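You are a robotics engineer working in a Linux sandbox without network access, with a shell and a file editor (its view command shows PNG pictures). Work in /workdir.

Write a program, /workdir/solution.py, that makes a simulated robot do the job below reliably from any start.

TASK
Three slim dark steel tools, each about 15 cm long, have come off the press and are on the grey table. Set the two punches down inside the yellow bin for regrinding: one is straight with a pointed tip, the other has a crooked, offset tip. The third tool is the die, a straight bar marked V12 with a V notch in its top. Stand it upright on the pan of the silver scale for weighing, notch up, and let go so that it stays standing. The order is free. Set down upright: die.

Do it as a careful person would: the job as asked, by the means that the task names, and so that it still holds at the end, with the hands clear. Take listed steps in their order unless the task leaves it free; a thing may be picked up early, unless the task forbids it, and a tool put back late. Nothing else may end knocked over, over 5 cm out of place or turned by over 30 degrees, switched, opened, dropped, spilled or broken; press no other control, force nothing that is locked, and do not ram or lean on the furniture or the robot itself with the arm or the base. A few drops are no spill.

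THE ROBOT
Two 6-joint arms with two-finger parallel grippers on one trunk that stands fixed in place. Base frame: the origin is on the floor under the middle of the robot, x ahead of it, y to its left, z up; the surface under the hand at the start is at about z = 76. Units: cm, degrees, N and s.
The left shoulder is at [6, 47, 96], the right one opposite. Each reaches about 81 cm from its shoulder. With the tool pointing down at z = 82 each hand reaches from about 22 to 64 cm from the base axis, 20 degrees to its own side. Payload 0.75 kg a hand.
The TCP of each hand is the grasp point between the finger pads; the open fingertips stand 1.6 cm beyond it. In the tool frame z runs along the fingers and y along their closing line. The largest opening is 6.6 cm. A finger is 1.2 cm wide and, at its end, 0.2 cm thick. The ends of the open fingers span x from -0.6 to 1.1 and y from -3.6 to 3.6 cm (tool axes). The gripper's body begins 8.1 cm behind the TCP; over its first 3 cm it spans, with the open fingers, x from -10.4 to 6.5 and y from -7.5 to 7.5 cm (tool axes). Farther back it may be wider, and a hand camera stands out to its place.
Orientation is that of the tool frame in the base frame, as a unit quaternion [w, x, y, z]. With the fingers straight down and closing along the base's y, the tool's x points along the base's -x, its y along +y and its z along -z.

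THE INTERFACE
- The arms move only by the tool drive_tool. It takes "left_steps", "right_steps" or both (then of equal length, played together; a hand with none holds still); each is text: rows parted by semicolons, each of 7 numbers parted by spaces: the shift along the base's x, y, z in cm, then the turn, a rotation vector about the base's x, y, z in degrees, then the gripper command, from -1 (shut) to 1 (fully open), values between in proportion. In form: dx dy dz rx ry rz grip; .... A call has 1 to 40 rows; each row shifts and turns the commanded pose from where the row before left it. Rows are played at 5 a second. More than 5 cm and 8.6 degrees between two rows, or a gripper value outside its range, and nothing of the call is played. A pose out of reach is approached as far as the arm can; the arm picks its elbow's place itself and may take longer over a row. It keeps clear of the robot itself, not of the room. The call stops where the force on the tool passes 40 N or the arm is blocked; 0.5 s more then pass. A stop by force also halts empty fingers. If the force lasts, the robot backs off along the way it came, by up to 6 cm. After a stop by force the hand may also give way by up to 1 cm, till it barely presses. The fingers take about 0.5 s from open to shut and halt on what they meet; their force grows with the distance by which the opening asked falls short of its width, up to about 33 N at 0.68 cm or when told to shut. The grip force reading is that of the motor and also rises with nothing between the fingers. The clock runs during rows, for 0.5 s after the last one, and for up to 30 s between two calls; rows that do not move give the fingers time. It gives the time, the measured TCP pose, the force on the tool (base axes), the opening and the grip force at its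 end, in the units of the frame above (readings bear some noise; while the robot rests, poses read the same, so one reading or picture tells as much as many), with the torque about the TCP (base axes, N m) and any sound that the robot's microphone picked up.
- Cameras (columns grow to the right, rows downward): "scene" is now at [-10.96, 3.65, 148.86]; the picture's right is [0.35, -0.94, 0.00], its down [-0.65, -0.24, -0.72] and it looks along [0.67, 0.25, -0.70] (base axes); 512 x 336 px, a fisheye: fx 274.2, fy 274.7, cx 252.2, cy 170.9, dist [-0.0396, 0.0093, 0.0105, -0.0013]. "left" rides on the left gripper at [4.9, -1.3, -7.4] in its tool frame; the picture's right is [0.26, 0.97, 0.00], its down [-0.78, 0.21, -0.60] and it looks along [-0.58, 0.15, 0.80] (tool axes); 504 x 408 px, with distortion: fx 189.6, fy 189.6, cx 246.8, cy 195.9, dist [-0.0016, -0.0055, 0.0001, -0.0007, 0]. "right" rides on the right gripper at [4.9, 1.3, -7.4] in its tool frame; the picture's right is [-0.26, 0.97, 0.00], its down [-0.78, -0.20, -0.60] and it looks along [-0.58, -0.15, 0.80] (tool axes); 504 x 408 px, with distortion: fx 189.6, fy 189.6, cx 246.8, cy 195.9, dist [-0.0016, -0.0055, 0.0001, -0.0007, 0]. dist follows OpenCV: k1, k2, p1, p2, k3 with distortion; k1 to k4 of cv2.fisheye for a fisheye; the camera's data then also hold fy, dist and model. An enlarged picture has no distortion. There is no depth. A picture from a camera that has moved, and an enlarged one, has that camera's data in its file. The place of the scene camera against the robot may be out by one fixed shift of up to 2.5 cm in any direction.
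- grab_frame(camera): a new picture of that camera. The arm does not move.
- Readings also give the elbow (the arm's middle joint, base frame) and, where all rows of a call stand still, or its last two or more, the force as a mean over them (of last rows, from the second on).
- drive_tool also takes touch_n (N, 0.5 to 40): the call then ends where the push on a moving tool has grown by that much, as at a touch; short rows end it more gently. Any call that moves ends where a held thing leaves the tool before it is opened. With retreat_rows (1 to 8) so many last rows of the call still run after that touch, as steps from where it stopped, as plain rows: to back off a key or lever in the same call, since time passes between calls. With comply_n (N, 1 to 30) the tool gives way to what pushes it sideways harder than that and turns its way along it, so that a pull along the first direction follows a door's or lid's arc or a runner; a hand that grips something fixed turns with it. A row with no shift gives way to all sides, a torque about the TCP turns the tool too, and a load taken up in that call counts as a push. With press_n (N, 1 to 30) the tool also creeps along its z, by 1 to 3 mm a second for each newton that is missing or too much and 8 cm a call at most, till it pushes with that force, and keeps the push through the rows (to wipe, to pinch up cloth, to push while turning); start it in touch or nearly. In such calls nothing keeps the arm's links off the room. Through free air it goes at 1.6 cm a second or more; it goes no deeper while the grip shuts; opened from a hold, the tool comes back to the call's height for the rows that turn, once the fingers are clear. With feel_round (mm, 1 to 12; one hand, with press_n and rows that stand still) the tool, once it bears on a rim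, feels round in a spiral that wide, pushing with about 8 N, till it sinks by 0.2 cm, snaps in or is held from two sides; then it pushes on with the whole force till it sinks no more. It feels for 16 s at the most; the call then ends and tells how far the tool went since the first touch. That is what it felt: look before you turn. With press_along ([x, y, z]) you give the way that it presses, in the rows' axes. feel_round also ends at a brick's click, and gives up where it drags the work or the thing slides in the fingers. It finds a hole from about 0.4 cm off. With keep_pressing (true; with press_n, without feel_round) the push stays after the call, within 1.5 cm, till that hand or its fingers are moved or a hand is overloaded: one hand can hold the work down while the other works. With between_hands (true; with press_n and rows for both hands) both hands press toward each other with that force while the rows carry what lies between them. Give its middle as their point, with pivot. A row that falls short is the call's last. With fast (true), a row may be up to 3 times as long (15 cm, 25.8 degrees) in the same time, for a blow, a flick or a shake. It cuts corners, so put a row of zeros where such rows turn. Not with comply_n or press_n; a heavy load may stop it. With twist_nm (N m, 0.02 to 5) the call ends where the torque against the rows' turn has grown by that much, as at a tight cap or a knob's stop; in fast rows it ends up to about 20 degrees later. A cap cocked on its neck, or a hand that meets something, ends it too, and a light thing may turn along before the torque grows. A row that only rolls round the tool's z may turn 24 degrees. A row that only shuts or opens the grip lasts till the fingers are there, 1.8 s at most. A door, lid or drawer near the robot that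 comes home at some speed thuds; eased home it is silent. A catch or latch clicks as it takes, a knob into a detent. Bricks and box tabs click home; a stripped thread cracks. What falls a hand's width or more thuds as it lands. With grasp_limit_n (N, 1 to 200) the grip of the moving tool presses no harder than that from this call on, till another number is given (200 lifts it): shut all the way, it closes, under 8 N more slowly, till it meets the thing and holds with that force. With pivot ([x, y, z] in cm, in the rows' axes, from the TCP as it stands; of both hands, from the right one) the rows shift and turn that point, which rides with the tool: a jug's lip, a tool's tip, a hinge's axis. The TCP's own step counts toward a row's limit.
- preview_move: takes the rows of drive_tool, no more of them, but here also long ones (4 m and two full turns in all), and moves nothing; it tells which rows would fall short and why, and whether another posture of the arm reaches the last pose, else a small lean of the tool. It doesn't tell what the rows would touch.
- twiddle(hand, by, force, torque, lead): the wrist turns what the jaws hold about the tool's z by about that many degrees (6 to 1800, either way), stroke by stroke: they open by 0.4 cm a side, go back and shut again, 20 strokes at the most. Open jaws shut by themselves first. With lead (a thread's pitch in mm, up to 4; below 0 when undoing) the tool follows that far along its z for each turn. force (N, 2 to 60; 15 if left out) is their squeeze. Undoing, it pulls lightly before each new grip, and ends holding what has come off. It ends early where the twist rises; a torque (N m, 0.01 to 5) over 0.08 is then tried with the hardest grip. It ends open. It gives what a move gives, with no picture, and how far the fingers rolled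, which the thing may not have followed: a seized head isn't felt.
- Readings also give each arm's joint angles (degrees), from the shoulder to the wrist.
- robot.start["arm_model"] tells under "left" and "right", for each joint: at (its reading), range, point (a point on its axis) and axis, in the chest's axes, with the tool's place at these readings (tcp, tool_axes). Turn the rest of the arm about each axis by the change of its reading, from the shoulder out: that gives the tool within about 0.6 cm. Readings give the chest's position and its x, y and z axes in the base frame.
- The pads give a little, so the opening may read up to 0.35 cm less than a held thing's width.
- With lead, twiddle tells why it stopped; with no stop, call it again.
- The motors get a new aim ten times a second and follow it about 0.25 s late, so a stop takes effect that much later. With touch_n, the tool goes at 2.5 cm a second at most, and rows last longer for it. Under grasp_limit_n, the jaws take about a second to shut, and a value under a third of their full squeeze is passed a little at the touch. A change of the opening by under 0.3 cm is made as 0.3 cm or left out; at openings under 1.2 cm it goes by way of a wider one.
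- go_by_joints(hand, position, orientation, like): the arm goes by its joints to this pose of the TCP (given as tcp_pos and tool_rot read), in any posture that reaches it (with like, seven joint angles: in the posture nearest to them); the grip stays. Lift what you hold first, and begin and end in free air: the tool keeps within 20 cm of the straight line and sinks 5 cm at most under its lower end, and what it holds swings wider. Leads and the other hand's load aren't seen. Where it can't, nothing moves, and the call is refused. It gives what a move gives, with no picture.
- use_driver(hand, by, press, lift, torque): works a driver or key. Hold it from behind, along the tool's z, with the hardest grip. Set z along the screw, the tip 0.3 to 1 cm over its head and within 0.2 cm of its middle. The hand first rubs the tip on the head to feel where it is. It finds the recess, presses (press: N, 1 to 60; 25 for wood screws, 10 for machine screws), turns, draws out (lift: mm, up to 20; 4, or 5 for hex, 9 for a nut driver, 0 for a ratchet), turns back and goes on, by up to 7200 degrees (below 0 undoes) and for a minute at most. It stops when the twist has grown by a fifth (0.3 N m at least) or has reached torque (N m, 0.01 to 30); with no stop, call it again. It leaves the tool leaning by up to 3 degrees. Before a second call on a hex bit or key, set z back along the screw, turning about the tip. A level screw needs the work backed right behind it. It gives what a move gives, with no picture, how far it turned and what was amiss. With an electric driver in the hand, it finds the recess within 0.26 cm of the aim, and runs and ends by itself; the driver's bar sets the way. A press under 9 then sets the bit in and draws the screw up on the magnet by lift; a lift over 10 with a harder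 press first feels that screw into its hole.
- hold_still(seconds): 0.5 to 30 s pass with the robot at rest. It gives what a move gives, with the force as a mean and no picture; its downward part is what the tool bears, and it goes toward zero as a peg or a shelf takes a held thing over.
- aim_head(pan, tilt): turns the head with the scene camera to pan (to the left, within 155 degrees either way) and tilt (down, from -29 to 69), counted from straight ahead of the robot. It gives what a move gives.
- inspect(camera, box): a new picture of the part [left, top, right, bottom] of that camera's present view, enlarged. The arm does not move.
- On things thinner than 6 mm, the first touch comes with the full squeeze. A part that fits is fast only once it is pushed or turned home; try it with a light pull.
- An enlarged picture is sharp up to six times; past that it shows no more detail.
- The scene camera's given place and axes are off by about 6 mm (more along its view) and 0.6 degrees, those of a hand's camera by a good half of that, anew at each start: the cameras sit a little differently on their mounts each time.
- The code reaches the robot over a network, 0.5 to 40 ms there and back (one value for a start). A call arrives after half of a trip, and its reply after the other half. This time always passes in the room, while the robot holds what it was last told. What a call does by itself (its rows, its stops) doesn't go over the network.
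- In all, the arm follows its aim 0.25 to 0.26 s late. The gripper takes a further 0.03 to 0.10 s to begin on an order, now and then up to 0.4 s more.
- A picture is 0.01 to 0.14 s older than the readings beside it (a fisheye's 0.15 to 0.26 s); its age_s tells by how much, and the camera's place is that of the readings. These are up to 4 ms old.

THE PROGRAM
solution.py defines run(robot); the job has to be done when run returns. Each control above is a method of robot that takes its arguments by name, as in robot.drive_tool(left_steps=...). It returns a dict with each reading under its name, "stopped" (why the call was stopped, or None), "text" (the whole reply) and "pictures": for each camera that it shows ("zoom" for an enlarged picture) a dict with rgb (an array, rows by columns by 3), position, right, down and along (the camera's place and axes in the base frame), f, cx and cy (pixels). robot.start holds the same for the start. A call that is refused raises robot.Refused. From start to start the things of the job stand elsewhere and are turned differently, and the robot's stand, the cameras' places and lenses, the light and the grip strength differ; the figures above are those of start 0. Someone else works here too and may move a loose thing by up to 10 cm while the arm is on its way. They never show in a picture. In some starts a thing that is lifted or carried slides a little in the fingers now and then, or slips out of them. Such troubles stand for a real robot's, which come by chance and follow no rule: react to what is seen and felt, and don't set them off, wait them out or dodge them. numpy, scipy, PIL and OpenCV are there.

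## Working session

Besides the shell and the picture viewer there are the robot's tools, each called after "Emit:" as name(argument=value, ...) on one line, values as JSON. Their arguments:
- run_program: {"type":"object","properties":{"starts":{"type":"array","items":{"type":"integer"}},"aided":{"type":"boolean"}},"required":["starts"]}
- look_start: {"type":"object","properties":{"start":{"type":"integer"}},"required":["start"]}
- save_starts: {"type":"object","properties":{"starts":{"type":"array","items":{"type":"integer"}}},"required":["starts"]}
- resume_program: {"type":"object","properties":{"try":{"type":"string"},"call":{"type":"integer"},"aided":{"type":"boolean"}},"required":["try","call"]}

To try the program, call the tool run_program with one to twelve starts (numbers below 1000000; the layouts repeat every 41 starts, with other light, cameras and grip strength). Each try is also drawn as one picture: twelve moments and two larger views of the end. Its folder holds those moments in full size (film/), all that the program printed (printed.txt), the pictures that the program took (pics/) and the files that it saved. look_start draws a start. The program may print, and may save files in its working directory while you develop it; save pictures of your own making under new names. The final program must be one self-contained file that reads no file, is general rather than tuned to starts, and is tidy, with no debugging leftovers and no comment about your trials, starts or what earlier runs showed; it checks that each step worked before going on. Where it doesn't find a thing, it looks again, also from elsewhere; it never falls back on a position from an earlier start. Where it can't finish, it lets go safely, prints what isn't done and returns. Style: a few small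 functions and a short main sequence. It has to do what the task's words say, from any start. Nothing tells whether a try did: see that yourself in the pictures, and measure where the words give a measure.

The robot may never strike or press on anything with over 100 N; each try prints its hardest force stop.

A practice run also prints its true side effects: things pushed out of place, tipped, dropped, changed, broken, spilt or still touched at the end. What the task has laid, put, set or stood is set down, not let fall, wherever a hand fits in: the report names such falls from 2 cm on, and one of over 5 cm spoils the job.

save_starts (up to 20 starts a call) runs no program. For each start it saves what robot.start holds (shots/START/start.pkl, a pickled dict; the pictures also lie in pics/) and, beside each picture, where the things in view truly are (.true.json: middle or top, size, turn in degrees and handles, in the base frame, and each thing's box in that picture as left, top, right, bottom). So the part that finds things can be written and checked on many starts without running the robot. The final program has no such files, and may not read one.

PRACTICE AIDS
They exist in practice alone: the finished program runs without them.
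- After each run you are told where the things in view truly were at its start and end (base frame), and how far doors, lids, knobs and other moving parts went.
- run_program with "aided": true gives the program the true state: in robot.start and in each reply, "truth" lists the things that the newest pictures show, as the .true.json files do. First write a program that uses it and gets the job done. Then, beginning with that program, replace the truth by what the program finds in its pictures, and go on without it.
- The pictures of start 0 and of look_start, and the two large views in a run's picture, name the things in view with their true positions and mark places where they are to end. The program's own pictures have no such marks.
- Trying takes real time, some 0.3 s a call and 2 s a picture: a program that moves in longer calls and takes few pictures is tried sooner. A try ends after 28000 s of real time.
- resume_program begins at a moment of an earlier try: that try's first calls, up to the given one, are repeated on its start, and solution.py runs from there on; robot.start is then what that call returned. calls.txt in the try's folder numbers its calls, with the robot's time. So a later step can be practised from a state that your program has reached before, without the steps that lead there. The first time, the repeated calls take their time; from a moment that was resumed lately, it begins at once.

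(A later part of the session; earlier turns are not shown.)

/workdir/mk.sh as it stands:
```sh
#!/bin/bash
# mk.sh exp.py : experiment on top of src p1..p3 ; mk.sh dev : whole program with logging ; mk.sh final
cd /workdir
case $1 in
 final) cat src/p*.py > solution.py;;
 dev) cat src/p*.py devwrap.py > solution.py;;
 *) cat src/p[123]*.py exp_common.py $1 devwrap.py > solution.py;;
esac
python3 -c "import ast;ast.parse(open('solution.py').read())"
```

```bash
cd /workdir
ls runs/009_start4 | head -50 | tr '\n' ' '; cut -c1-230 runs/009_start4/dbg.txt
```

```text
calls.txt dbg.txt film film.png log.pkl o017_orient.jpg o031_look_at.jpg o036_look_at.jpg o048_look_at_load.jpg o057_look_at_load.jpg o066_look_at_load.jpg o071_look_at.jpg o077_look_at.jpg o082_look_at.jpg o092_look_at_load.jpg o098_look_at_load.jpg o106_look_at_load.jpg o112_look_in_bin.jpg o118_look_at.jpg o123_look_at.jpg o135_look_at.jpg o141_look_at.jpg o154_look_at.jpg o161_look_at.jpg o172_look_at_load.jpg o179_look_at_load.jpg o185_look_at_load.jpg o192_look_in_bin.jpg pics printed.txt solution.py [  3   3.9]     l 10 d [ -3.1   7.   -1.1  -0.7  -0.2 -45. ] at [ 28.2  23.9 105.8] q [98.  1. 90.  1.] F [ 10. -12.   8.] w 6.6 0.0  
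[  4   7.0]     r 13 d [  1.2 -12.9  -3.7   0.6  -0.1  44.9] at [ 28.  -23.8 106. ] q [98.  1. 90.  1.] F [10. 13.  8.] w 6.6 0.2  
[ 12   7.0] search_for True 0.77 [0.64] bin at [36.2  9.4 76. ] az -87 lean 90.0 low 76.00 | TRUE [34.2, 9.9, 82.2] yaw 3.0 tilt 0 low 76.0 2.2s
[ 12   7.0] search_for True 0.84 [0.0] scale at [ 65.7 -15.5  76. ] az -179 lean 90.0 low 77.30 | TRUE [64.8, -15.0, 77.8] yaw -90.0 tilt None low 0 1.9s
[ 17   7.0]   orient 0.74 0.10 0.68 0.68 0.15 0.25 head [-0.7  0.2  0.6  0.1  0.8  0.1] [ 0.2 -0.2 -0.   2.9 -2.9  2.3] [ 0.7  0.1 -0.   0.9  0.7 -0.7]
[ 25   7.0] search_for True 0.78 [0.0] die at [ 44.1 -16.1  83.5] az -150 lean 0.0 low 76.00 ax [0. 0.] | TRUE [42.7, -15.5, 83.5] yaw 123.0 tilt 0 low 76.0 7.4s
[ 25   7.0] search_for True 0.61 [0.63] straight punch at [36.5 31.2 76.7] az 91 lean 90.0 low 76.00 | TRUE [36.0, 31.0, 76.7] yaw -90.0 tilt 90 low 76.0 3.2s
[ 25   7.0] search_for True 0.72 [0.0] offset punch at [ 31.8 -14.5  76.8] az -89 lean 90.0 low 76.00 | TRUE [31.5, -14.0, 76.7] yaw -171.0 tilt 90 low 76.0 5.5s
[ 25   7.0] >> weigh_die  die
[ 25   7.0] >> pick  right die  
[ 26  29.7]     r 3 d [0. 0. 0. 0. 0. 0.] at [ 27.9 -24.  106.1] q [98.  1. 90.  1.] F [ 4.  4. -0.] w 6.6 0.1  
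[ 27  34.5]     r 21 d [19.8  0.4 -9.  41.8 -7.8 75. ] at [ 47.8 -23.8  97.6] q [  72.   44.   92. -113.] F [6. 0. 6.] w 6.6 0.2  
[ 31  34.5]   orient 0.70 0.86 0.76 0.76 head [-1.7  0.8  0.1 -0.   0.1 -0.4] [ 0.4 -0.3  0.4  1.2  2.  -2.3]
[ 31  34.5] look_at True 0.88 [0.88] die at [ 42.6 -15.7  83.5] az -149 lean 0.0 low 76.00 ax [0. 0.] | TRUE [42.7, -15.5, 83.5] yaw 123.0 tilt 0 low 76.0 [ 0.5 -0.4  0.7  0.8  1.9 -2.6] 1.7s
[ 32  38.6]     r 10 d [-3.8  5.5 -6.3 -2.6 -1.5  3.7] at [ 44.  -18.5  91.4] q [  82.   43.   80. -117.] F [4. 1. 5.] w 6.6 0.1  
[ 33  39.4]     r 1 d [-0.2  0.3 -0.3  0.  -0.   0.4] at [ 43.8 -18.2  90.9] q [  82.   43.   79. -117.] F [6. 1. 5.] w 6.6 0.0  
[ 36  39.4]   orient 0.70 0.84 0.76 0.56 head [-2.4  0.7  0.   0.  -0.1 -0.1] [ 0.3 -0.1  0.3  1.   2.1 -2.3]
[ 36  39.4] look_at True 0.84 [0.84] die at [ 42.3 -15.4  83.5] az -147 lean 0.0 low 76.00 ax [0. 0.] | TRUE [42.7, -15.5, 83.5] yaw 123.0 tilt 0 low 76.0 [ 0.3 -0.1  0.5  0.7  2.  -2.6] 1.6s
[ 37  43.3]     r 9 d [-1.6  2.6 -2.6 -0.   0.1  2. ] at [ 42.2 -15.6  88.3] q [  84.   44.   76. -119.] F [ 1. -1.  5.] w 6.6 0.0  
[ 38  44.0]     r 1 d [-0.2  0.3 -0.2  0.  -0.4 -0. ] at [ 42.1 -15.3  88. ] q [  84.   44.   75. -119.] F [6. 2. 6.] w 6.6 0.0  
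[ 39  45.3]     r 3 d [0. 0. 0. 0. 0. 0.] at [ 42.1 -15.3  88. ] q [  84.   44.   75. -119.] F [6. 2. 6.] w 3.59 31.9  
[ 40  47.4]     r 8 d [0.  0.  5.5 0.  0.  0. ] at [ 41.6 -15.5  90.4] q [  82.   43.   80. -114.] F [ -2.  -1. -16.] w 3.59 31.8  
[ 41  48.5]     l 3 d [0. 0. 0. 0. 0. 0.] at [ 28.   24.  105.9] q [98.  1. 90.  1.] F [ 2. -2. -1.] w 6.6 0.0  
[ 42  51.5]     l 12 d [ 17.8 -20.3  -5.9 -30.9 -26.5  -5.8] at [45.5  4.  99.9] q [ 81.   8.  39. -10.] F [-11.  11.  -1.] w 6.6 0.0  
[ 42  51.5] >> stand_on_pan  right left
[ 43  57.9]     r 29 d [ 22.7   0.6   3.4  -0.8  -3.2 -83.2] at [ 64.2 -14.9  94.8] q [ 59.  11.  41. -24.] F [-26. -14.  -9.] w 3.59 31.9  
[ 47  57.9]   orient 0.69 0.85 0.00 0.11 0.62 0.64 head [-1.6  0.6 -0.1  0.1 -0.2  0.2] [-0.   0.1  0.4  3.  -0.7 -3.1] [-0.3 -0.1 -0.   1.7 -2.9  0.8]
[ 48  57.9] look_at_load  0.89 [0.7, 0.78, 0.8] die at [ 64.6 -15.2  90.2] az 135 lean 3.8 low 82.71 ax [2.1 3.1] | TRUE [64.0, -15.7, 90.1] yaw 41.0 tilt 4 low 82.6 [ 0.5 -0.2  0.4  4.1  1.2 -2.3] [-0.6  0.1 -0.1  1.8 -2.8  0.6] 
[ 49  63.6]     r 15 d [-0.5 -0.7 -4.1  3.1 -2.1  0. ] at [ 63.8 -15.2  90.3] q [ 69.  19.  28. -32.] F [12.  7. -2.] w 3.59 32.4  
[ 50  64.5]     r 1 d [-0.  -0.3  0.3  0.3  0.1  0.1] at [ 63.8 -15.5  90. ] q [ 70.  21.  28. -34.] F [10.  4. -6.] w 3.59 32.2  
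[ 51  65.2]     r 1 d [-0.   0.   0.5  0.1 -0.1 -0.1] at [ 63.8 -15.6  89.9] q [ 70.  20.  28. -33.] F [ 3.  2. -9.] w 3.59 31.5  
[ 52  66.2]     r 2 d [ 0.   0.1  0.6  0.2 -0.5  0.2] at [ 63.7 -15.6  90. ] q [ 70.  20.  28. -33.] F [  3.   1. -10.] w 3.59 31.9  
[ 53  67.1]     r 2 d [ 0.   0.1  0.6  0.2 -0.6  0. ] at [ 63.7 -15.5  90. ] q [ 70.  21.  28. -33.] F [21. 10. -9.] w 3.59 31.8  
[ 56  67.1]   orient 0.70 0.85 0.00 0.11 0.69 0.62 head [-1.7  0.8 -0.   0.1 -0.2  0.2] [ 0.4 -0.2  0.4  3.5  0.6 -2.7] [-0.4  0.2  0.   1.8 -2.8  0.7]
[ 57  67.1] look_at_load  0.62 [0.62, 0.77, 0.32] die at [ 64.4 -15.6  85.5] az 135 lean 2.1 low 77.94 ax [2.1 0.1] | TRUE [63.7, -16.3, 85.4] yaw 41.0 tilt 0 low 77.9 [ 0.7 -0.3  0.3  4.3  2.  -2.4] [-0.7  0.3 -0.1  1.6 -2.7  0.7
[ 58  70.3]     r 3 d [-0.5 -0.   0.6  0.1 -2.1  0. ] at [ 63.4 -15.6  90. ] q [ 72.  21.  26. -34.] F [ 30.  13. -12.] w 3.59 32.0  
[ 59  71.2]     r 2 d [-0.1  0.   0.5  0.2 -0.6  0.1] at [ 63.3 -15.5  90. ] q [ 72.  21.  25. -34.] F [ 30.  14. -15.] w 3.59 32.5  
[ 60  72.2]     r 2 d [-0.  -0.1  0.5  0.3 -0.4  0. ] at [ 63.2 -15.5  90. ] q [ 73.  22.  25. -35.] F [ 2.  1. -0.] w 3.59 31.8 STOP stopped in row 2 (right hand): the force on the tool passed its limit at 40 N (the reading 
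[ 61  73.1]     r 2 d [ 0.  -0.1  0.5  0.3 -0.2 -0.4] at [ 63.2 -15.5  90. ] q [ 73.  21.  25. -34.] F [-9. -5. -5.] w 3.59 32.2  
[ 62  74.0]     r 2 d [ 0.  -0.   0.5  0.1 -0.5  0. ] at [ 63.2 -15.6  90. ] q [ 73.  21.  25. -34.] F [ 6.  3. -5.] w 3.59 31.7  
[ 65  74.0]   orient 0.70 0.86 0.00 0.11 0.68 0.64 head [-1.8  0.9 -0.   0.  -0.2  0.2] [ 0.4 -0.2  0.4  3.6  0.7 -2.7] [-0.5  0.2 -0.   1.8 -2.9  0.7]
[ 66  74.0] look_at_load  0.60 [0.63, 0.77, 0.24] die at [ 64.2 -15.6  85.2] az 134 lean 0.5 low 77.71 ax [ 0.2 -0.5] | TRUE [63.4, -16.3, 85.3] yaw 41.0 tilt 2 low 77.8 [ 0.8 -0.4  0.2  5.   1.7 -2.8] [-0.7  0.3 -0.1  1.8 -2.8  0
[ 67  77.4]     r 3 d [0. 0. 0. 0. 0. 0.] at [ 63.2 -15.6  90. ] q [ 73.  21.  25. -34.] F [-2.  0. -5.] w 6.58 0.0  
[ 68  80.3]     r 12 d [-6.1 -5.2  7.5  0.   0.   0. ] at [ 57.5 -20.4  98. ] q [ 90.  22.  28. -37.] F [17.  9. -1.] w 6.58 0.0  
[ 71  80.3]   orient 0.69 0.86 0.00 0.77 head [-2.2  1.5 -0.   0.1 -0.2  0.1] [ 0.1 -0.2  0.3  4.6  1.2 -2.4]
[ 71  80.3] look_at True 0.84 [0.84] die at [ 64.  -15.3  85.3] az 131 lean 0.0 low 77.80 ax [ 0. -0.] | TRUE [63.6, -16.3, 85.3] yaw 41.0 tilt 0 low 77.8 [ 0.  -0.1  0.3  4.2  0.8 -2.6] 1.4s
[ 71  80.3] >> bin_punch  straight punch
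[ 72  86.4]     r 17 d [-25.6 -26.5   7.7 -15.1  43.6 -40.8] at [ 32.5 -47.4 107.4] q [106.  -1.  92.  -5.] F [14.  2.  7.] w 6.58 0.1  
[ 72  86.4] >> pick  left straight punch  
[ 73  87.7]     l 3 d [0. 0. 0. 0. 0. 0.] at [45.7  3.8 99.9] q [ 81.   9.  38. -11.] F [-1.  0. -2.] w 5.39 0.0  
[ 74  92.1]     l 19 d [ -8.5  30.3  -9.8  18.5   8.1 -37.5] at [37.2 34.2 91.5] q [119.  25.  60. -91.] F [ 4. -1.  7.] w 5.39 0.1  
[ 77  92.1]   orient 0.70 0.84 0.75 0.43 head [-1.1  1.1  0.4 -0.3  0.3 -0. ] [-0.2  0.2 -0.4  3.7 -0.6 -1.3]
[ 77  92.1] look_at True 0.62 [0.62] straight punch at [36.2 31.2 76.8] az 90 lean 90.0 low 76.00 | TRUE [36.0, 31.0, 76.7] yaw -90.0 tilt 90 low 76.0 [-0.1  0.2 -0.5  3.7 -0.7 -1.2] 1.4s
[ 78  95.8]     l 9 d [-0.9  0.  -8.  -2.8 -2.7 -0.3] at [36.4 34.1 83.5] q [ 129.   36.   43. -107.] F [ 4. -0.  7.] w 5.39 0.1  
[ 79  96.5]     l 1 d [-0.1  0.1 -0.4  0.1  0.2 -0.1] at [36.2 34.2 83.1] q [ 129.   36.   42. -108.] F [ 3. -1.  8.] w 5.39 0.0  
[ 82  96.5]   orient 0.68 0.85 0.61 0.42 head [-1.4  0.6 -0.1 -0.1 -0.3  0. ] [-0.   0.1 -0.2  2.4  0.2 -2.3]
[ 82  96.5] look_at True 0.77 [0.77] straight punch at [36.4 31.2 76.8] az 90 lean 90.0 low 76.00 | TRUE [36.0, 31.0, 76.7] yaw -90.0 tilt 90 low 76.0 [-0.   0.1 -0.2  2.4  0.2 -2. ] 1.4s
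[ 83 100.2]     l 9 d [ 0.2  0.1 -4.4  1.5 -0.8  1.3] at [36.5 34.4 78.7] q [ 130.   41.   34. -113.] F [ 5. -0.  5.] w 5.39 0.0  
[ 84 101.0]     l 1 d [-0.  -0.1 -0.4 -0.2 -0.3 -0.1] at [36.4 34.3 78.3] q [ 131.   44.   33. -116.] F [5. 1. 6.] w 5.39 0.0  
[ 85 102.3]     l 3 d [0. 0. 0. 0. 0. 0.] at [36.4 34.3 78.3] q [ 131.   44.   33. -116.] F [4. 1. 8.] w 2.33 31.9  
[ 86 104.4]     l 8 d [0.  0.  5.5 0.  0.  0. ] at [35.4 34.5 82.1] q [ 131.   35.   41. -105.] F [ -3.   0. -16.] w 2.33 32.2  
[ 86 104.4] >> lay_in_bin  left
[ 87 113.7]     l 40 d [  1.6 -16.   19.2   8.3   7.7  99. ] at [ 37.7  18.5 102. ] q [83. -9. 83. 57.] F [-13.  15. -12.] w 2.33 31.6  
[ 88 117.6]     l 17 d [ -2.7 -10.2   0.   -3.6   6.1  56.4] at [ 35.2   8.2 101.9] q [ 52.  -0. 102. 120.] F [-16.  23. -14.] w 2.33 32.2  
[ 91 117.6]   orient 0.69 0.84 0.59 0.00 head [-1.7  0.6  0.4 -0.2  0.3 -0.1] [ 0.4  0.  -0.2  0.9 -0.9  1.5]
[ 92 117.6] look_at_load  0.71 [0.66, 0.66] straight punch at [36.2 10.4 99.6] az -110 lean 76.3 low 97.05 | TRUE [36.3, 10.5, 99.9] yaw -123.0 tilt 104 low 97.3 [ 0.1 -0.3 -0.1  2.2 -2.2  1.9] 1.6s
[ 93 122.7]     l 11 d [ -2.3  -1.  -17.1  -4.   -1.4   7.5] at [33.   7.2 85.5] q [ 82.   1.  66. 129.] F [ 3. -4.  3.] w 2.31 31.6  
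[ 94 123.7]     l 2 d [-0.1 -0.  -0.9  0.2  0.4 -0. ] at [32.8  7.2 84.6] q [ 83.   1.  65. 129.] F [ 4. -5.  3.] w 2.31 32.4  
[ 97 123.7]   orient 0.73 0.85 0.22 0.00 head [-1.9  0.5 -0.6 -0.2 -0.4 -0. ] [ 0.  -0.  -0.1  2.3 -2.1  2.2]
[ 98 123.7] look_at_load  0.83 [0.79, 0.68] straight punch at [33.4  9.2 82.3] az -106 lean 72.2 low 79.21 | TRUE [33.7, 9.4, 82.4] yaw -105.0 tilt 108 low 79.3 [-0.2 -0.3 -0.   2.4 -3.2 -0. ] 1.5s
[ 99 128.2]     l 10 d [  1.   -0.3  -3.1   0.3   1.9 -10.4] at [33.3  7.1 81.1] q [ 81.   3.  64. 118.] F [-13.  18.   1.] w 2.33 32.0  
[100 129.1]     l 2 d [ 0.5 -0.2  0.3 -0.4 -0.2 -0.2] at [33.7  7.  81.1] q [ 80.   3.  64. 117.] F [-13.  16.   0.] w 2.31 31.5  
[101 129.8]     l 1 d [ 0.1 -0.1  0.3 -0.3 -0.2  0.2] at [33.9  6.9 81.3] q [ 80.   3.  64. 117.] F [-12.  14.  -2.] w 2.31 32.2  
[102 130.5]     l 1 d [-0.  -0.   0.2 -0.1 -0.2  0.2] at [34.   6.8 81.4] q [ 79.   3.  65. 117.] F [-12.  15.  -3.] w 2.31 32.1  
[105 130.5]   orient 0.73 0.84 0.00 0.00 head [-1.9  0.6 -0.6 -0.2 -0.5  0. ] [ 0.   0.   0.   1.7 -3.6 -0.1]
[106 130.5] look_at_load  0.71 [0.49, 0.67] straight punch at [34.9  8.7 79.4] az -116 lean 76.0 low 76.75 | TRUE [35.2, 9.0, 79.4] yaw -125.0 tilt 104 low 76.7 [-0.2 -0.3  0.1  2.  -3.5 -0.4] 1.5s
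[107 133.4]     l 3 d [0. 0. 0. 0. 0. 0.] at [34.   6.8 81.5] q [ 79.   3.  65. 117.] F [-4.  5. -1.] w 3.63 0.1  
[108 136.3]     l 12 d [-0.2  0.1 19.5 -0.9 -0.6  0.1] at [34.1  6.6 99.5] q [ 58.   2.  94. 118.] F [ -2.   3. -10.] w 3.63 0.1  
[111 136.3]   orient 0.67 0.85 0.73 0.32 head [-2.1  0.9 -0.2 -0.1 -0.3 -0. ] [ 0.1 -0.1  0.   3.  -3.2  1. ]
[112 136.3] look_in_bin True 0.86 [0.82, 0.8] straight punch at [36.   8.1 77.1] az -100 lean 89.2 low 76.26 | TRUE [36.5, 8.0, 77.1] yaw 143.0 tilt 90 low 76.4 [ 0.2 -0.1  0.   2.9 -2.2  0.8] 1.9s
[112 136.3] >> bin_punch  offset punch
[113 148.9]     l 29 d [ -2.2  40.5   6.5  -4.    0.7 -64.8] at [ 32.3  46.8 108. ] q [102.   2.  99.  -2.] F [14. -1.  6.] w 3.63 0.0  
[113 148.9] >> pick  right offset punch  
[114 150.2]     r 3 d [0. 0. 0. 0. 0. 0.] at [ 32.1 -47.4 107.6] q [106.  -1.  93.  -5.] F [ 1.  0. -0.] w 5.39 0.0  
[115 157.6]     r 34 d [  0.5  29.2 -18.1  23.2  23.  -89.6] at [ 32.5 -17.8  89.9] q [124.  49.  41.  82.] F [4. 1. 7.] w 5.39 0.1  
[118 157.6]   orient 0.68 0.86 0.63 0.52 head [-2.3  0.9 -0.2  0.  -0.3 -0. ] [ 0.1 -0.   0.7  0.9  1.7 -3.7]
[118 157.6] look_at True 0.70 [0.7] offset punch at [ 31.2 -14.1  76.7] az -89 lean 90.0 low 76.00 | TRUE [31.5, -14.0, 76.7] yaw -171.0 tilt 90 low 76.0 [ 0.2 -0.1  1.   0.3  2.1 -3.5] 1.5s
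[119 161.4]     r 9 d [-0.5 -0.2 -8.2 -1.   0.  -0.7] at [ 32.1 -18.   81.5] q [128.  66.  32.  61.] F [ 2. -1.  5.] w 5.39 0.0  
[120 162.1]     r 1 d [-0.   0.  -0.2 -0.1 -0.2 -0.2] at [ 32.1 -18.   81.4] q [128.  67.  32.  61.] F [5. 1. 6.] w 5.39 0.1  
[123 162.1]   orient 0.68 0.86 0.20 0.00 head [-2.3  0.6 -0.2  0.  -0.3 -0. ] [ 0.1  0.1  0.   0.4  2.1 -3.9]
[123 162.1] look_at True 0.70 [0.7] offset punch at [ 31.1 -13.9  76.7] az -89 lean 90.0 low 76.00 | TRUE [31.5, -14.0, 76.7] yaw -171.0 tilt 90 low 76.0 [ 0.2 -0.1  1.  -0.7  2.2 -4. ] 1.5s
[124 165.9]     r 9 d [-0.1  0.3 -4.1  0.8 -0.3  0.9] at [ 31.6 -17.9  77.4] q [129.  81.  30.  43.] F [-5. -9. 17.] w 5.48 3.4  
[125 166.8]     r 2 d [ 0.3  0.2 -0.5  0.   0.3 -0.2] at [ 31.7 -17.9  77.4] q [129.  82.  30.  43.] F [-16. -19.  28.] w 5.5 4.2  
[126 167.7]     r 2 d [ 0.3  0.2 -0.5 -0.2  0.3 -0. ] at [ 31.6 -17.9  77.3] q [129.  81.  31.  44.] F [ 2. -0.  4.] w 5.46 2.4 STOP stopped in row 2 (right hand): the force on the tool passed its limit at 40 N (the reading 
[127 168.8]     r 2 d [ 0.3  0.2 -0.4 -0.2 -0.2 -0.1] at [ 31.9 -17.8  77.4] q [129.  83.  30.  42.] F [ -4. -10.  12.] w 5.46 2.4  
[128 169.7]     r 2 d [ 0.1  0.1 -0.5 -0.5  0.6 -0.2] at [ 31.9 -17.8  77.4] q [128.  82.  30.  43.] F [-16. -20.  23.] w 5.48 2.8  
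[129 170.4]     r 3 d [0. 0. 0. 0. 0. 0.] at [ 31.3 -17.7  77.3] q [129.  82.  31.  44.] F [-7. -5.  4.] w 5.04 0.1 STOP stopped in row 1 (right hand): the force on the tool passed its limit at 50 N (the reading 
[129 170.4] !! TROUBLE the fingers missed the offset punch
[129 170.4] !! TROUBLE the fingers missed the offset punch
[129 170.4] >> bin_punch  offset punch
[130 175.5]     l 1 d [-0.3  0.4 -2.1  2.9 -2.6 -0.3] at [ 32.   47.2 105.8] q [107.  -0.  93.  -1.] F [13.  1.  8.] w 3.63 0.1  
[130 175.5] >> pick  right offset punch  
[131 176.6]     r 3 d [0. 0. 0. 0. 0. 0.] at [ 31.5 -17.7  77.4] q [129.  82.  31.  44.] F [-2. -1.  0.] w 5.46 0.1  
[132 177.9]     r 4 d [ 0.5  0.1 11.4 -0.4 -0.4 -0.2] at [ 31.7 -17.9  87.8] q [126.  51.  39.  79.] F [-3.  0. -9.] w 5.46 0.0  
[135 177.9]   orient 0.70 0.86 0.60 0.49 head [-2.2  0.9 -0.  -0.1 -0.2  0. ] [ 0.  -0.1  0.5  1.2  1.4 -4. ]
[135 177.9] look_at True 0.73 [0.73] offset punch at [ 31.1 -14.   76.7] az -90 lean 90.0 low 76.00 | TRUE [31.5, -14.0, 76.7] yaw -173.0 tilt 90 low 76.0 [ 0.1 -0.   0.9  0.4  2.2 -3.8] 1.5s
[136 181.4]     r 7 d [ 0.3 -0.  -6.  -0.3 -0.8 -1.3] at [ 32.8 -17.5  83.4] q [128.  66.  32.  63.] F [4. 1. 6.] w 5.46 0.0  
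[137 182.8]     r 4 d [-0.6 -0.3 -1.7 -1.2  1.5 -0.1] at [ 32.2 -17.7  81.6] q [128.  68.  30.  61.] F [ 1. -0.  5.] w 5.46 0.0  
[138 183.6]     r 1 d [-0.1 -0.1 -0.2 -0.2  0.4  0.1] at [ 32.1 -17.8  81.4] q [128.  68.  30.  61.] F [-1.  1.  4.] w 5.46 0.1  
[141 183.6]   orient 0.68 0.84 0.20 0.00 head [-1.7  1.   0.4 -0.3  0.3  0. ] [ 0.   0.   0.   0.6  2.1 -4. ]
[141 183.6] look_at True 0.69 [0.69] offset punch at [ 31.1 -13.9  76.7] az -90 lean 90.0 low 76.00 | TRUE [31.5, -14.0, 76.7] yaw -173.0 tilt 90 low 76.0 [ 0.1 -0.2  0.9 -0.4  2.2 -4.1] 1.4s
[142 187.4]     r 9 d [-0.1  0.1 -4.   0.8  0.3  0.6] at [ 31.8 -17.9  77.4] q [128.  80.  30.  46.] F [-0. -1.  6.] w 5.46 0.0  
[143 188.1]     r 1 d [ 0.1  0.2 -0.4  0.2 -0.2  0. ] at [ 31.9 -17.8  77.4] q [128.  81.  30.  45.] F [ -8. -12.  22.] w 5.54 2.8  
[144 189.2]     r 1 d [ 0.   0.1 -0.4 -0.1 -0.  -0.1] at [ 31.9 -17.8  77.3] q [128.  81.  30.  44.] F [-2. -1.  1.] w 5.48 0.8 STOP stopped in row 1 (right hand): the force on the tool passed its limit at 40 N (the reading 
[145 189.9]     r 1 d [ 0.1  0.1 -0.4 -0.5 -0.1 -0.4] at [ 32.  -17.8  77.4] q [128.  82.  30.  43.] F [-4. -8.  9.] w 5.46 0.6  
[146 190.7]     r 1 d [-0.1  0.1 -0.4 -0.5  0.1  0.1] at [ 32.1 -17.8  77.4] q [128.  82.  30.  43.] F [ -7. -17.  22.] w 5.52 2.3  
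[147 191.5]     r 3 d [0. 0. 0. 0. 0. 0.] at [ 31.3 -17.6  77.4] q [129.  82.  30.  45.] F [-11.  -9.  18.] w 4.88 0.1 STOP stopped in row 1 (right hand): the force on the tool passed its limit at 45 N (the reading 
[147 191.5] !! TROUBLE the fingers missed the offset punch
[147 191.5] !! TROUBLE the fingers missed the offset punch
[147 191.5] >> bin_punch  offset punch
[148 196.6]     l 1 d [ 0.  -0.   0.2  0.4 -1.2  0.1] at [ 32.   47.2 105.6] q [108.  -1.  92.  -1.] F [11.  1.  6.] w 3.63 0.1  
[148 196.6] >> pick  right offset punch  
[149 197.7]     r 3 d [0. 0. 0. 0. 0. 0.] at [ 31.3 -17.6  77.4] q [129.  82.  30.  45.] F [ 3. -2.  2.] w 5.46 0.0  
[150 206.3]     r 40 d [  0.6   0.3  17.3   0.5 -44.6 181.7] at [ 32.3 -17.2  95.3] q [118.  37.  48. -82.] F [3. 1. 6.] w 5.5 0.1  
[151 207.3]     r 2 d [ 0.   0.  -5.5  0.   0.   0. ] at [ 32.4 -17.   89.8] q [122.  45.  40. -93.] F [3. 1. 6.] w 5.5 0.1  
[154 207.3]   orient 0.71 0.84 0.75 0.72 head [-2.2  0.8 -0.2  0.1 -0.3  0. ] [ 0.1 -0.   0.   1.9  1.6 -4. ]
[154 207.3] look_at True 0.63 [0.63] offset punch at [ 31.3 -13.7  76.7] az -91 lean 90.0 low 76.00 | TRUE [31.4, -14.0, 76.7] yaw -174.0 tilt 90 low 76.0 [ 0.1 -0.   0.1  1.8  1.7 -3.9] 1.4s
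[155 210.6]     r 7 d [-0.3 -0.2 -6.9 -0.4  1.3 -2.3] at [ 32.  -17.3  82.9] q [ 127.   60.   31. -108.] F [4. 2. 6.] w 5.5 0.1  
[156 211.3]     r 1 d [ 0.1  0.  -0.3 -0.2 -0.3  0.4] at [ 31.9 -17.3  82.4] q [ 127.   61.   31. -110.] F [-1. -2.  6.] w 5.5 0.1  
[157 212.0]     r 1 d [ 0.2  0.1  0.1  0.  -0.1 -0.1] at [ 31.8 -17.4  82.2] q [ 127.   61.   31. -110.] F [-9. -5.  4.] w 5.5 0.0  
[158 212.7]     r 1 d [ 0.2  0.1  0.2  0.2 -0.2 -0.1] at [ 32.1 -17.3  82.3] q [ 126.   60.   31. -109.] F [-12.  -7.   3.] w 5.5 0.0  
[161 212.7]   orient 0.69 0.85 0.76 0.31 head [-2.4  1.1 -0.2  0.  -0.3  0. ] [ 0.1 -0.1  0.1  1.3  1.8 -3.9]
[161 212.7] look_at True 0.74 [0.74] offset punch at [ 31.1 -13.6  76.7] az -90 lean 90.0 low 76.00 | TRUE [31.4, -14.0, 76.7] yaw -174.0 tilt 90 low 76.0 [ 0.2 -0.2  0.3  0.8  1.9 -3.2] 1.4s
[162 216.4]     r 9 d [-0.2  0.3 -4.1  1.4 -0.7  0.9] at [ 32.2 -16.7  78.6] q [ 127.   76.   28. -127.] F [ 2. -1.  5.] w 5.5 0.1  
[163 217.3]     r 2 d [-0.3 -0.2 -0.7 -0.4  0.4  0.2] at [ 32.  -16.8  78. ] q [ 127.   79.   28. -130.] F [4. 3. 5.] w 5.5 0.0  
[164 218.1]     r 1 d [-0.1 -0.1 -0.2 -0.5  0.4  0. ] at [ 31.9 -17.1  77.7] q [ 127.   78.   28. -129.] F [-4. -0.  8.] w 5.5 0.2  
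[165 219.6]     r 3 d [0. 0. 0. 0. 0. 0.] at [ 31.9 -17.1  77.7] q [ 127.   76.   28. -128.] F [-3. -3.  6.] w 1.76 32.4  
[166 221.7]     r 8 d [0.  0.  5.5 0.  0.  0. ] at [ 31.2 -17.7  81.3] q [ 127.   59.   32. -109.] F [  1.   1. -15.] w 1.76 31.6  
[166 221.7] >> lay_in_bin  right
[167 228.5]     r 28 d [  2.3  22.5  19.4  -8.1  -2.9 -15.6] at [ 34.    5.  101.1] q [ 56.   3.  67. -20.] F [-14. -26. -13.] w 1.76 31.9  
[171 228.5]   orient 0.72 0.21 0.71 0.00 head [-1.1  0.8  0.1  0.3  0.4 -0. ] [-0.4  0.4 -0.   1.6  2.3 -2.7]
[172 228.5] look_at_load  0.79 [0.76, 0.53] offset punch at [33.7  8.7 99.3] az -104 lean 81.2 low 97.35 | TRUE [33.8, 8.3, 99.5] yaw 89.0 tilt 81 low 97.6 [-0.2 -0.  -0.   2.2  2.9 -2.5] 1.4s
[173 233.1]     r 10 d [ -1.    0.2 -15.3 -14.8   3.   16. ] at [33.   5.1 86. ] q [ 54.   4.  70. -35.] F [-15. -27.  -6.] w 1.76 32.5  
[174 234.0]     r 2 d [-0.   0.2 -0.6 -0.  -0.4  0.2] at [33.1  5.5 85.6] q [ 54.   3.  68. -35.] F [4. 8. 3.] w 1.76 31.8  
[178 234.0]   orient 0.69 0.01 0.43 0.00 head [-1.1  0.7 -0.2  0.3  0.2 -0. ] [-0.1  0.   0.2  1.4  2.5 -3.4]
[179 234.0] look_at_load  0.67 [0.58, 0.48] offset punch at [31.9  8.2 83. ] az -89 lean 66.8 low 79.33 | TRUE [32.0, 8.1, 83.3] yaw 95.0 tilt 67 low 79.6 [-0.1 -0.2  0.1  1.5  1.5 -3.4] 1.9s
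[180 238.9]     r 10 d [ 1.5 -0.1 -3.4  1.7  1.5 -4.6] at [34.3  5.4 82.2] q [ 55.   5.  63. -33.] F [5. 8. 1.] w 1.76 32.4  
[184 238.9]   orient 0.71 0.35 0.22 0.00 head [-1.5  0.2  0.2  0.6  0.7 -0.2] [ 0.  -0.2  0.1  1.6  1.4 -3.5]
[185 238.9] look_at_load  0.49 [0.43, 0.29] offset punch at [33.9  7.8 79.7] az -99 lean 69.3 low 76.27 | TRUE [33.4, 8.1, 79.8] yaw 87.0 tilt 69 low 76.4 [-0.4 -0.5 -0.2  2.2  1.  -3.1] 1.4s
[186 241.7]     r 3 d [0. 0. 0. 0. 0. 0.] at [34.3  5.5 82. ] q [ 55.   5.  63. -33.] F [5. 9. 3.] w 3.56 0.2  
[187 244.7]     r 12 d [ 0.5  0.2 19.2 12.4 -6.3 -0.6] at [35.1  5.9 99.2] q [ 51.   6.  70. -33.] F [ 3.  4. -5.] w 3.56 0.1  
[191 244.7]   orient 0.72 0.40 0.67 0.06 head [-0.6 -0.5 -0.1  0.3  0.4 -0.3] [ 0.  -0.6  0.   0.9  1.6 -2.9]
[192 244.7] look_in_bin False 0.39 [0.39, 0.0] offset punch at [28.9 12.1 76.9] az 89 lean 88.7 low 75.81 | TRUE [32.5, 7.2, 77.1] yaw -51.0 tilt 90 low 76.4 [ 0.1 -0.7  0.   0.8  1.9 -3. ] 2.7s
[192 244.7] !! TROUBLE the offset punch is not seen in the bin
[192 244.7] >> back_away 
[193 248.7]     l 3 d [0. 0. 0. 0. 0. 0.] at [ 31.9  47.2 105.7] q [108.  -1.  92.  -1.] F [4. 1. 2.] w 6.6 0.0  
[194 249.4]     l 1 d [ 0.1  0.   0.3 -0.3 -0.2  0.3] at [ 31.8  47.1 105.7] q [108.  -1.  92.  -1.] F [ -7.  -1. -10.] w 6.6 0.0  
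[195 251.1]     r 3 d [0. 0. 0. 0. 0. 0.] at [35.1  6.  99.5] q [ 50.   6.  70. -33.] F [ 5.  9. -1.] w 6.56 0.0  
[196 256.9]     r 26 d [ -3.2 -52.2   6.4 -11.   18.5 -87.7] at [ 32.4 -46.2 108.4] q [105.  -2.  93.  -1.] F [13.  0.  7.] w 6.56 0.0  
[204 256.9] cpu 83.99948826
```

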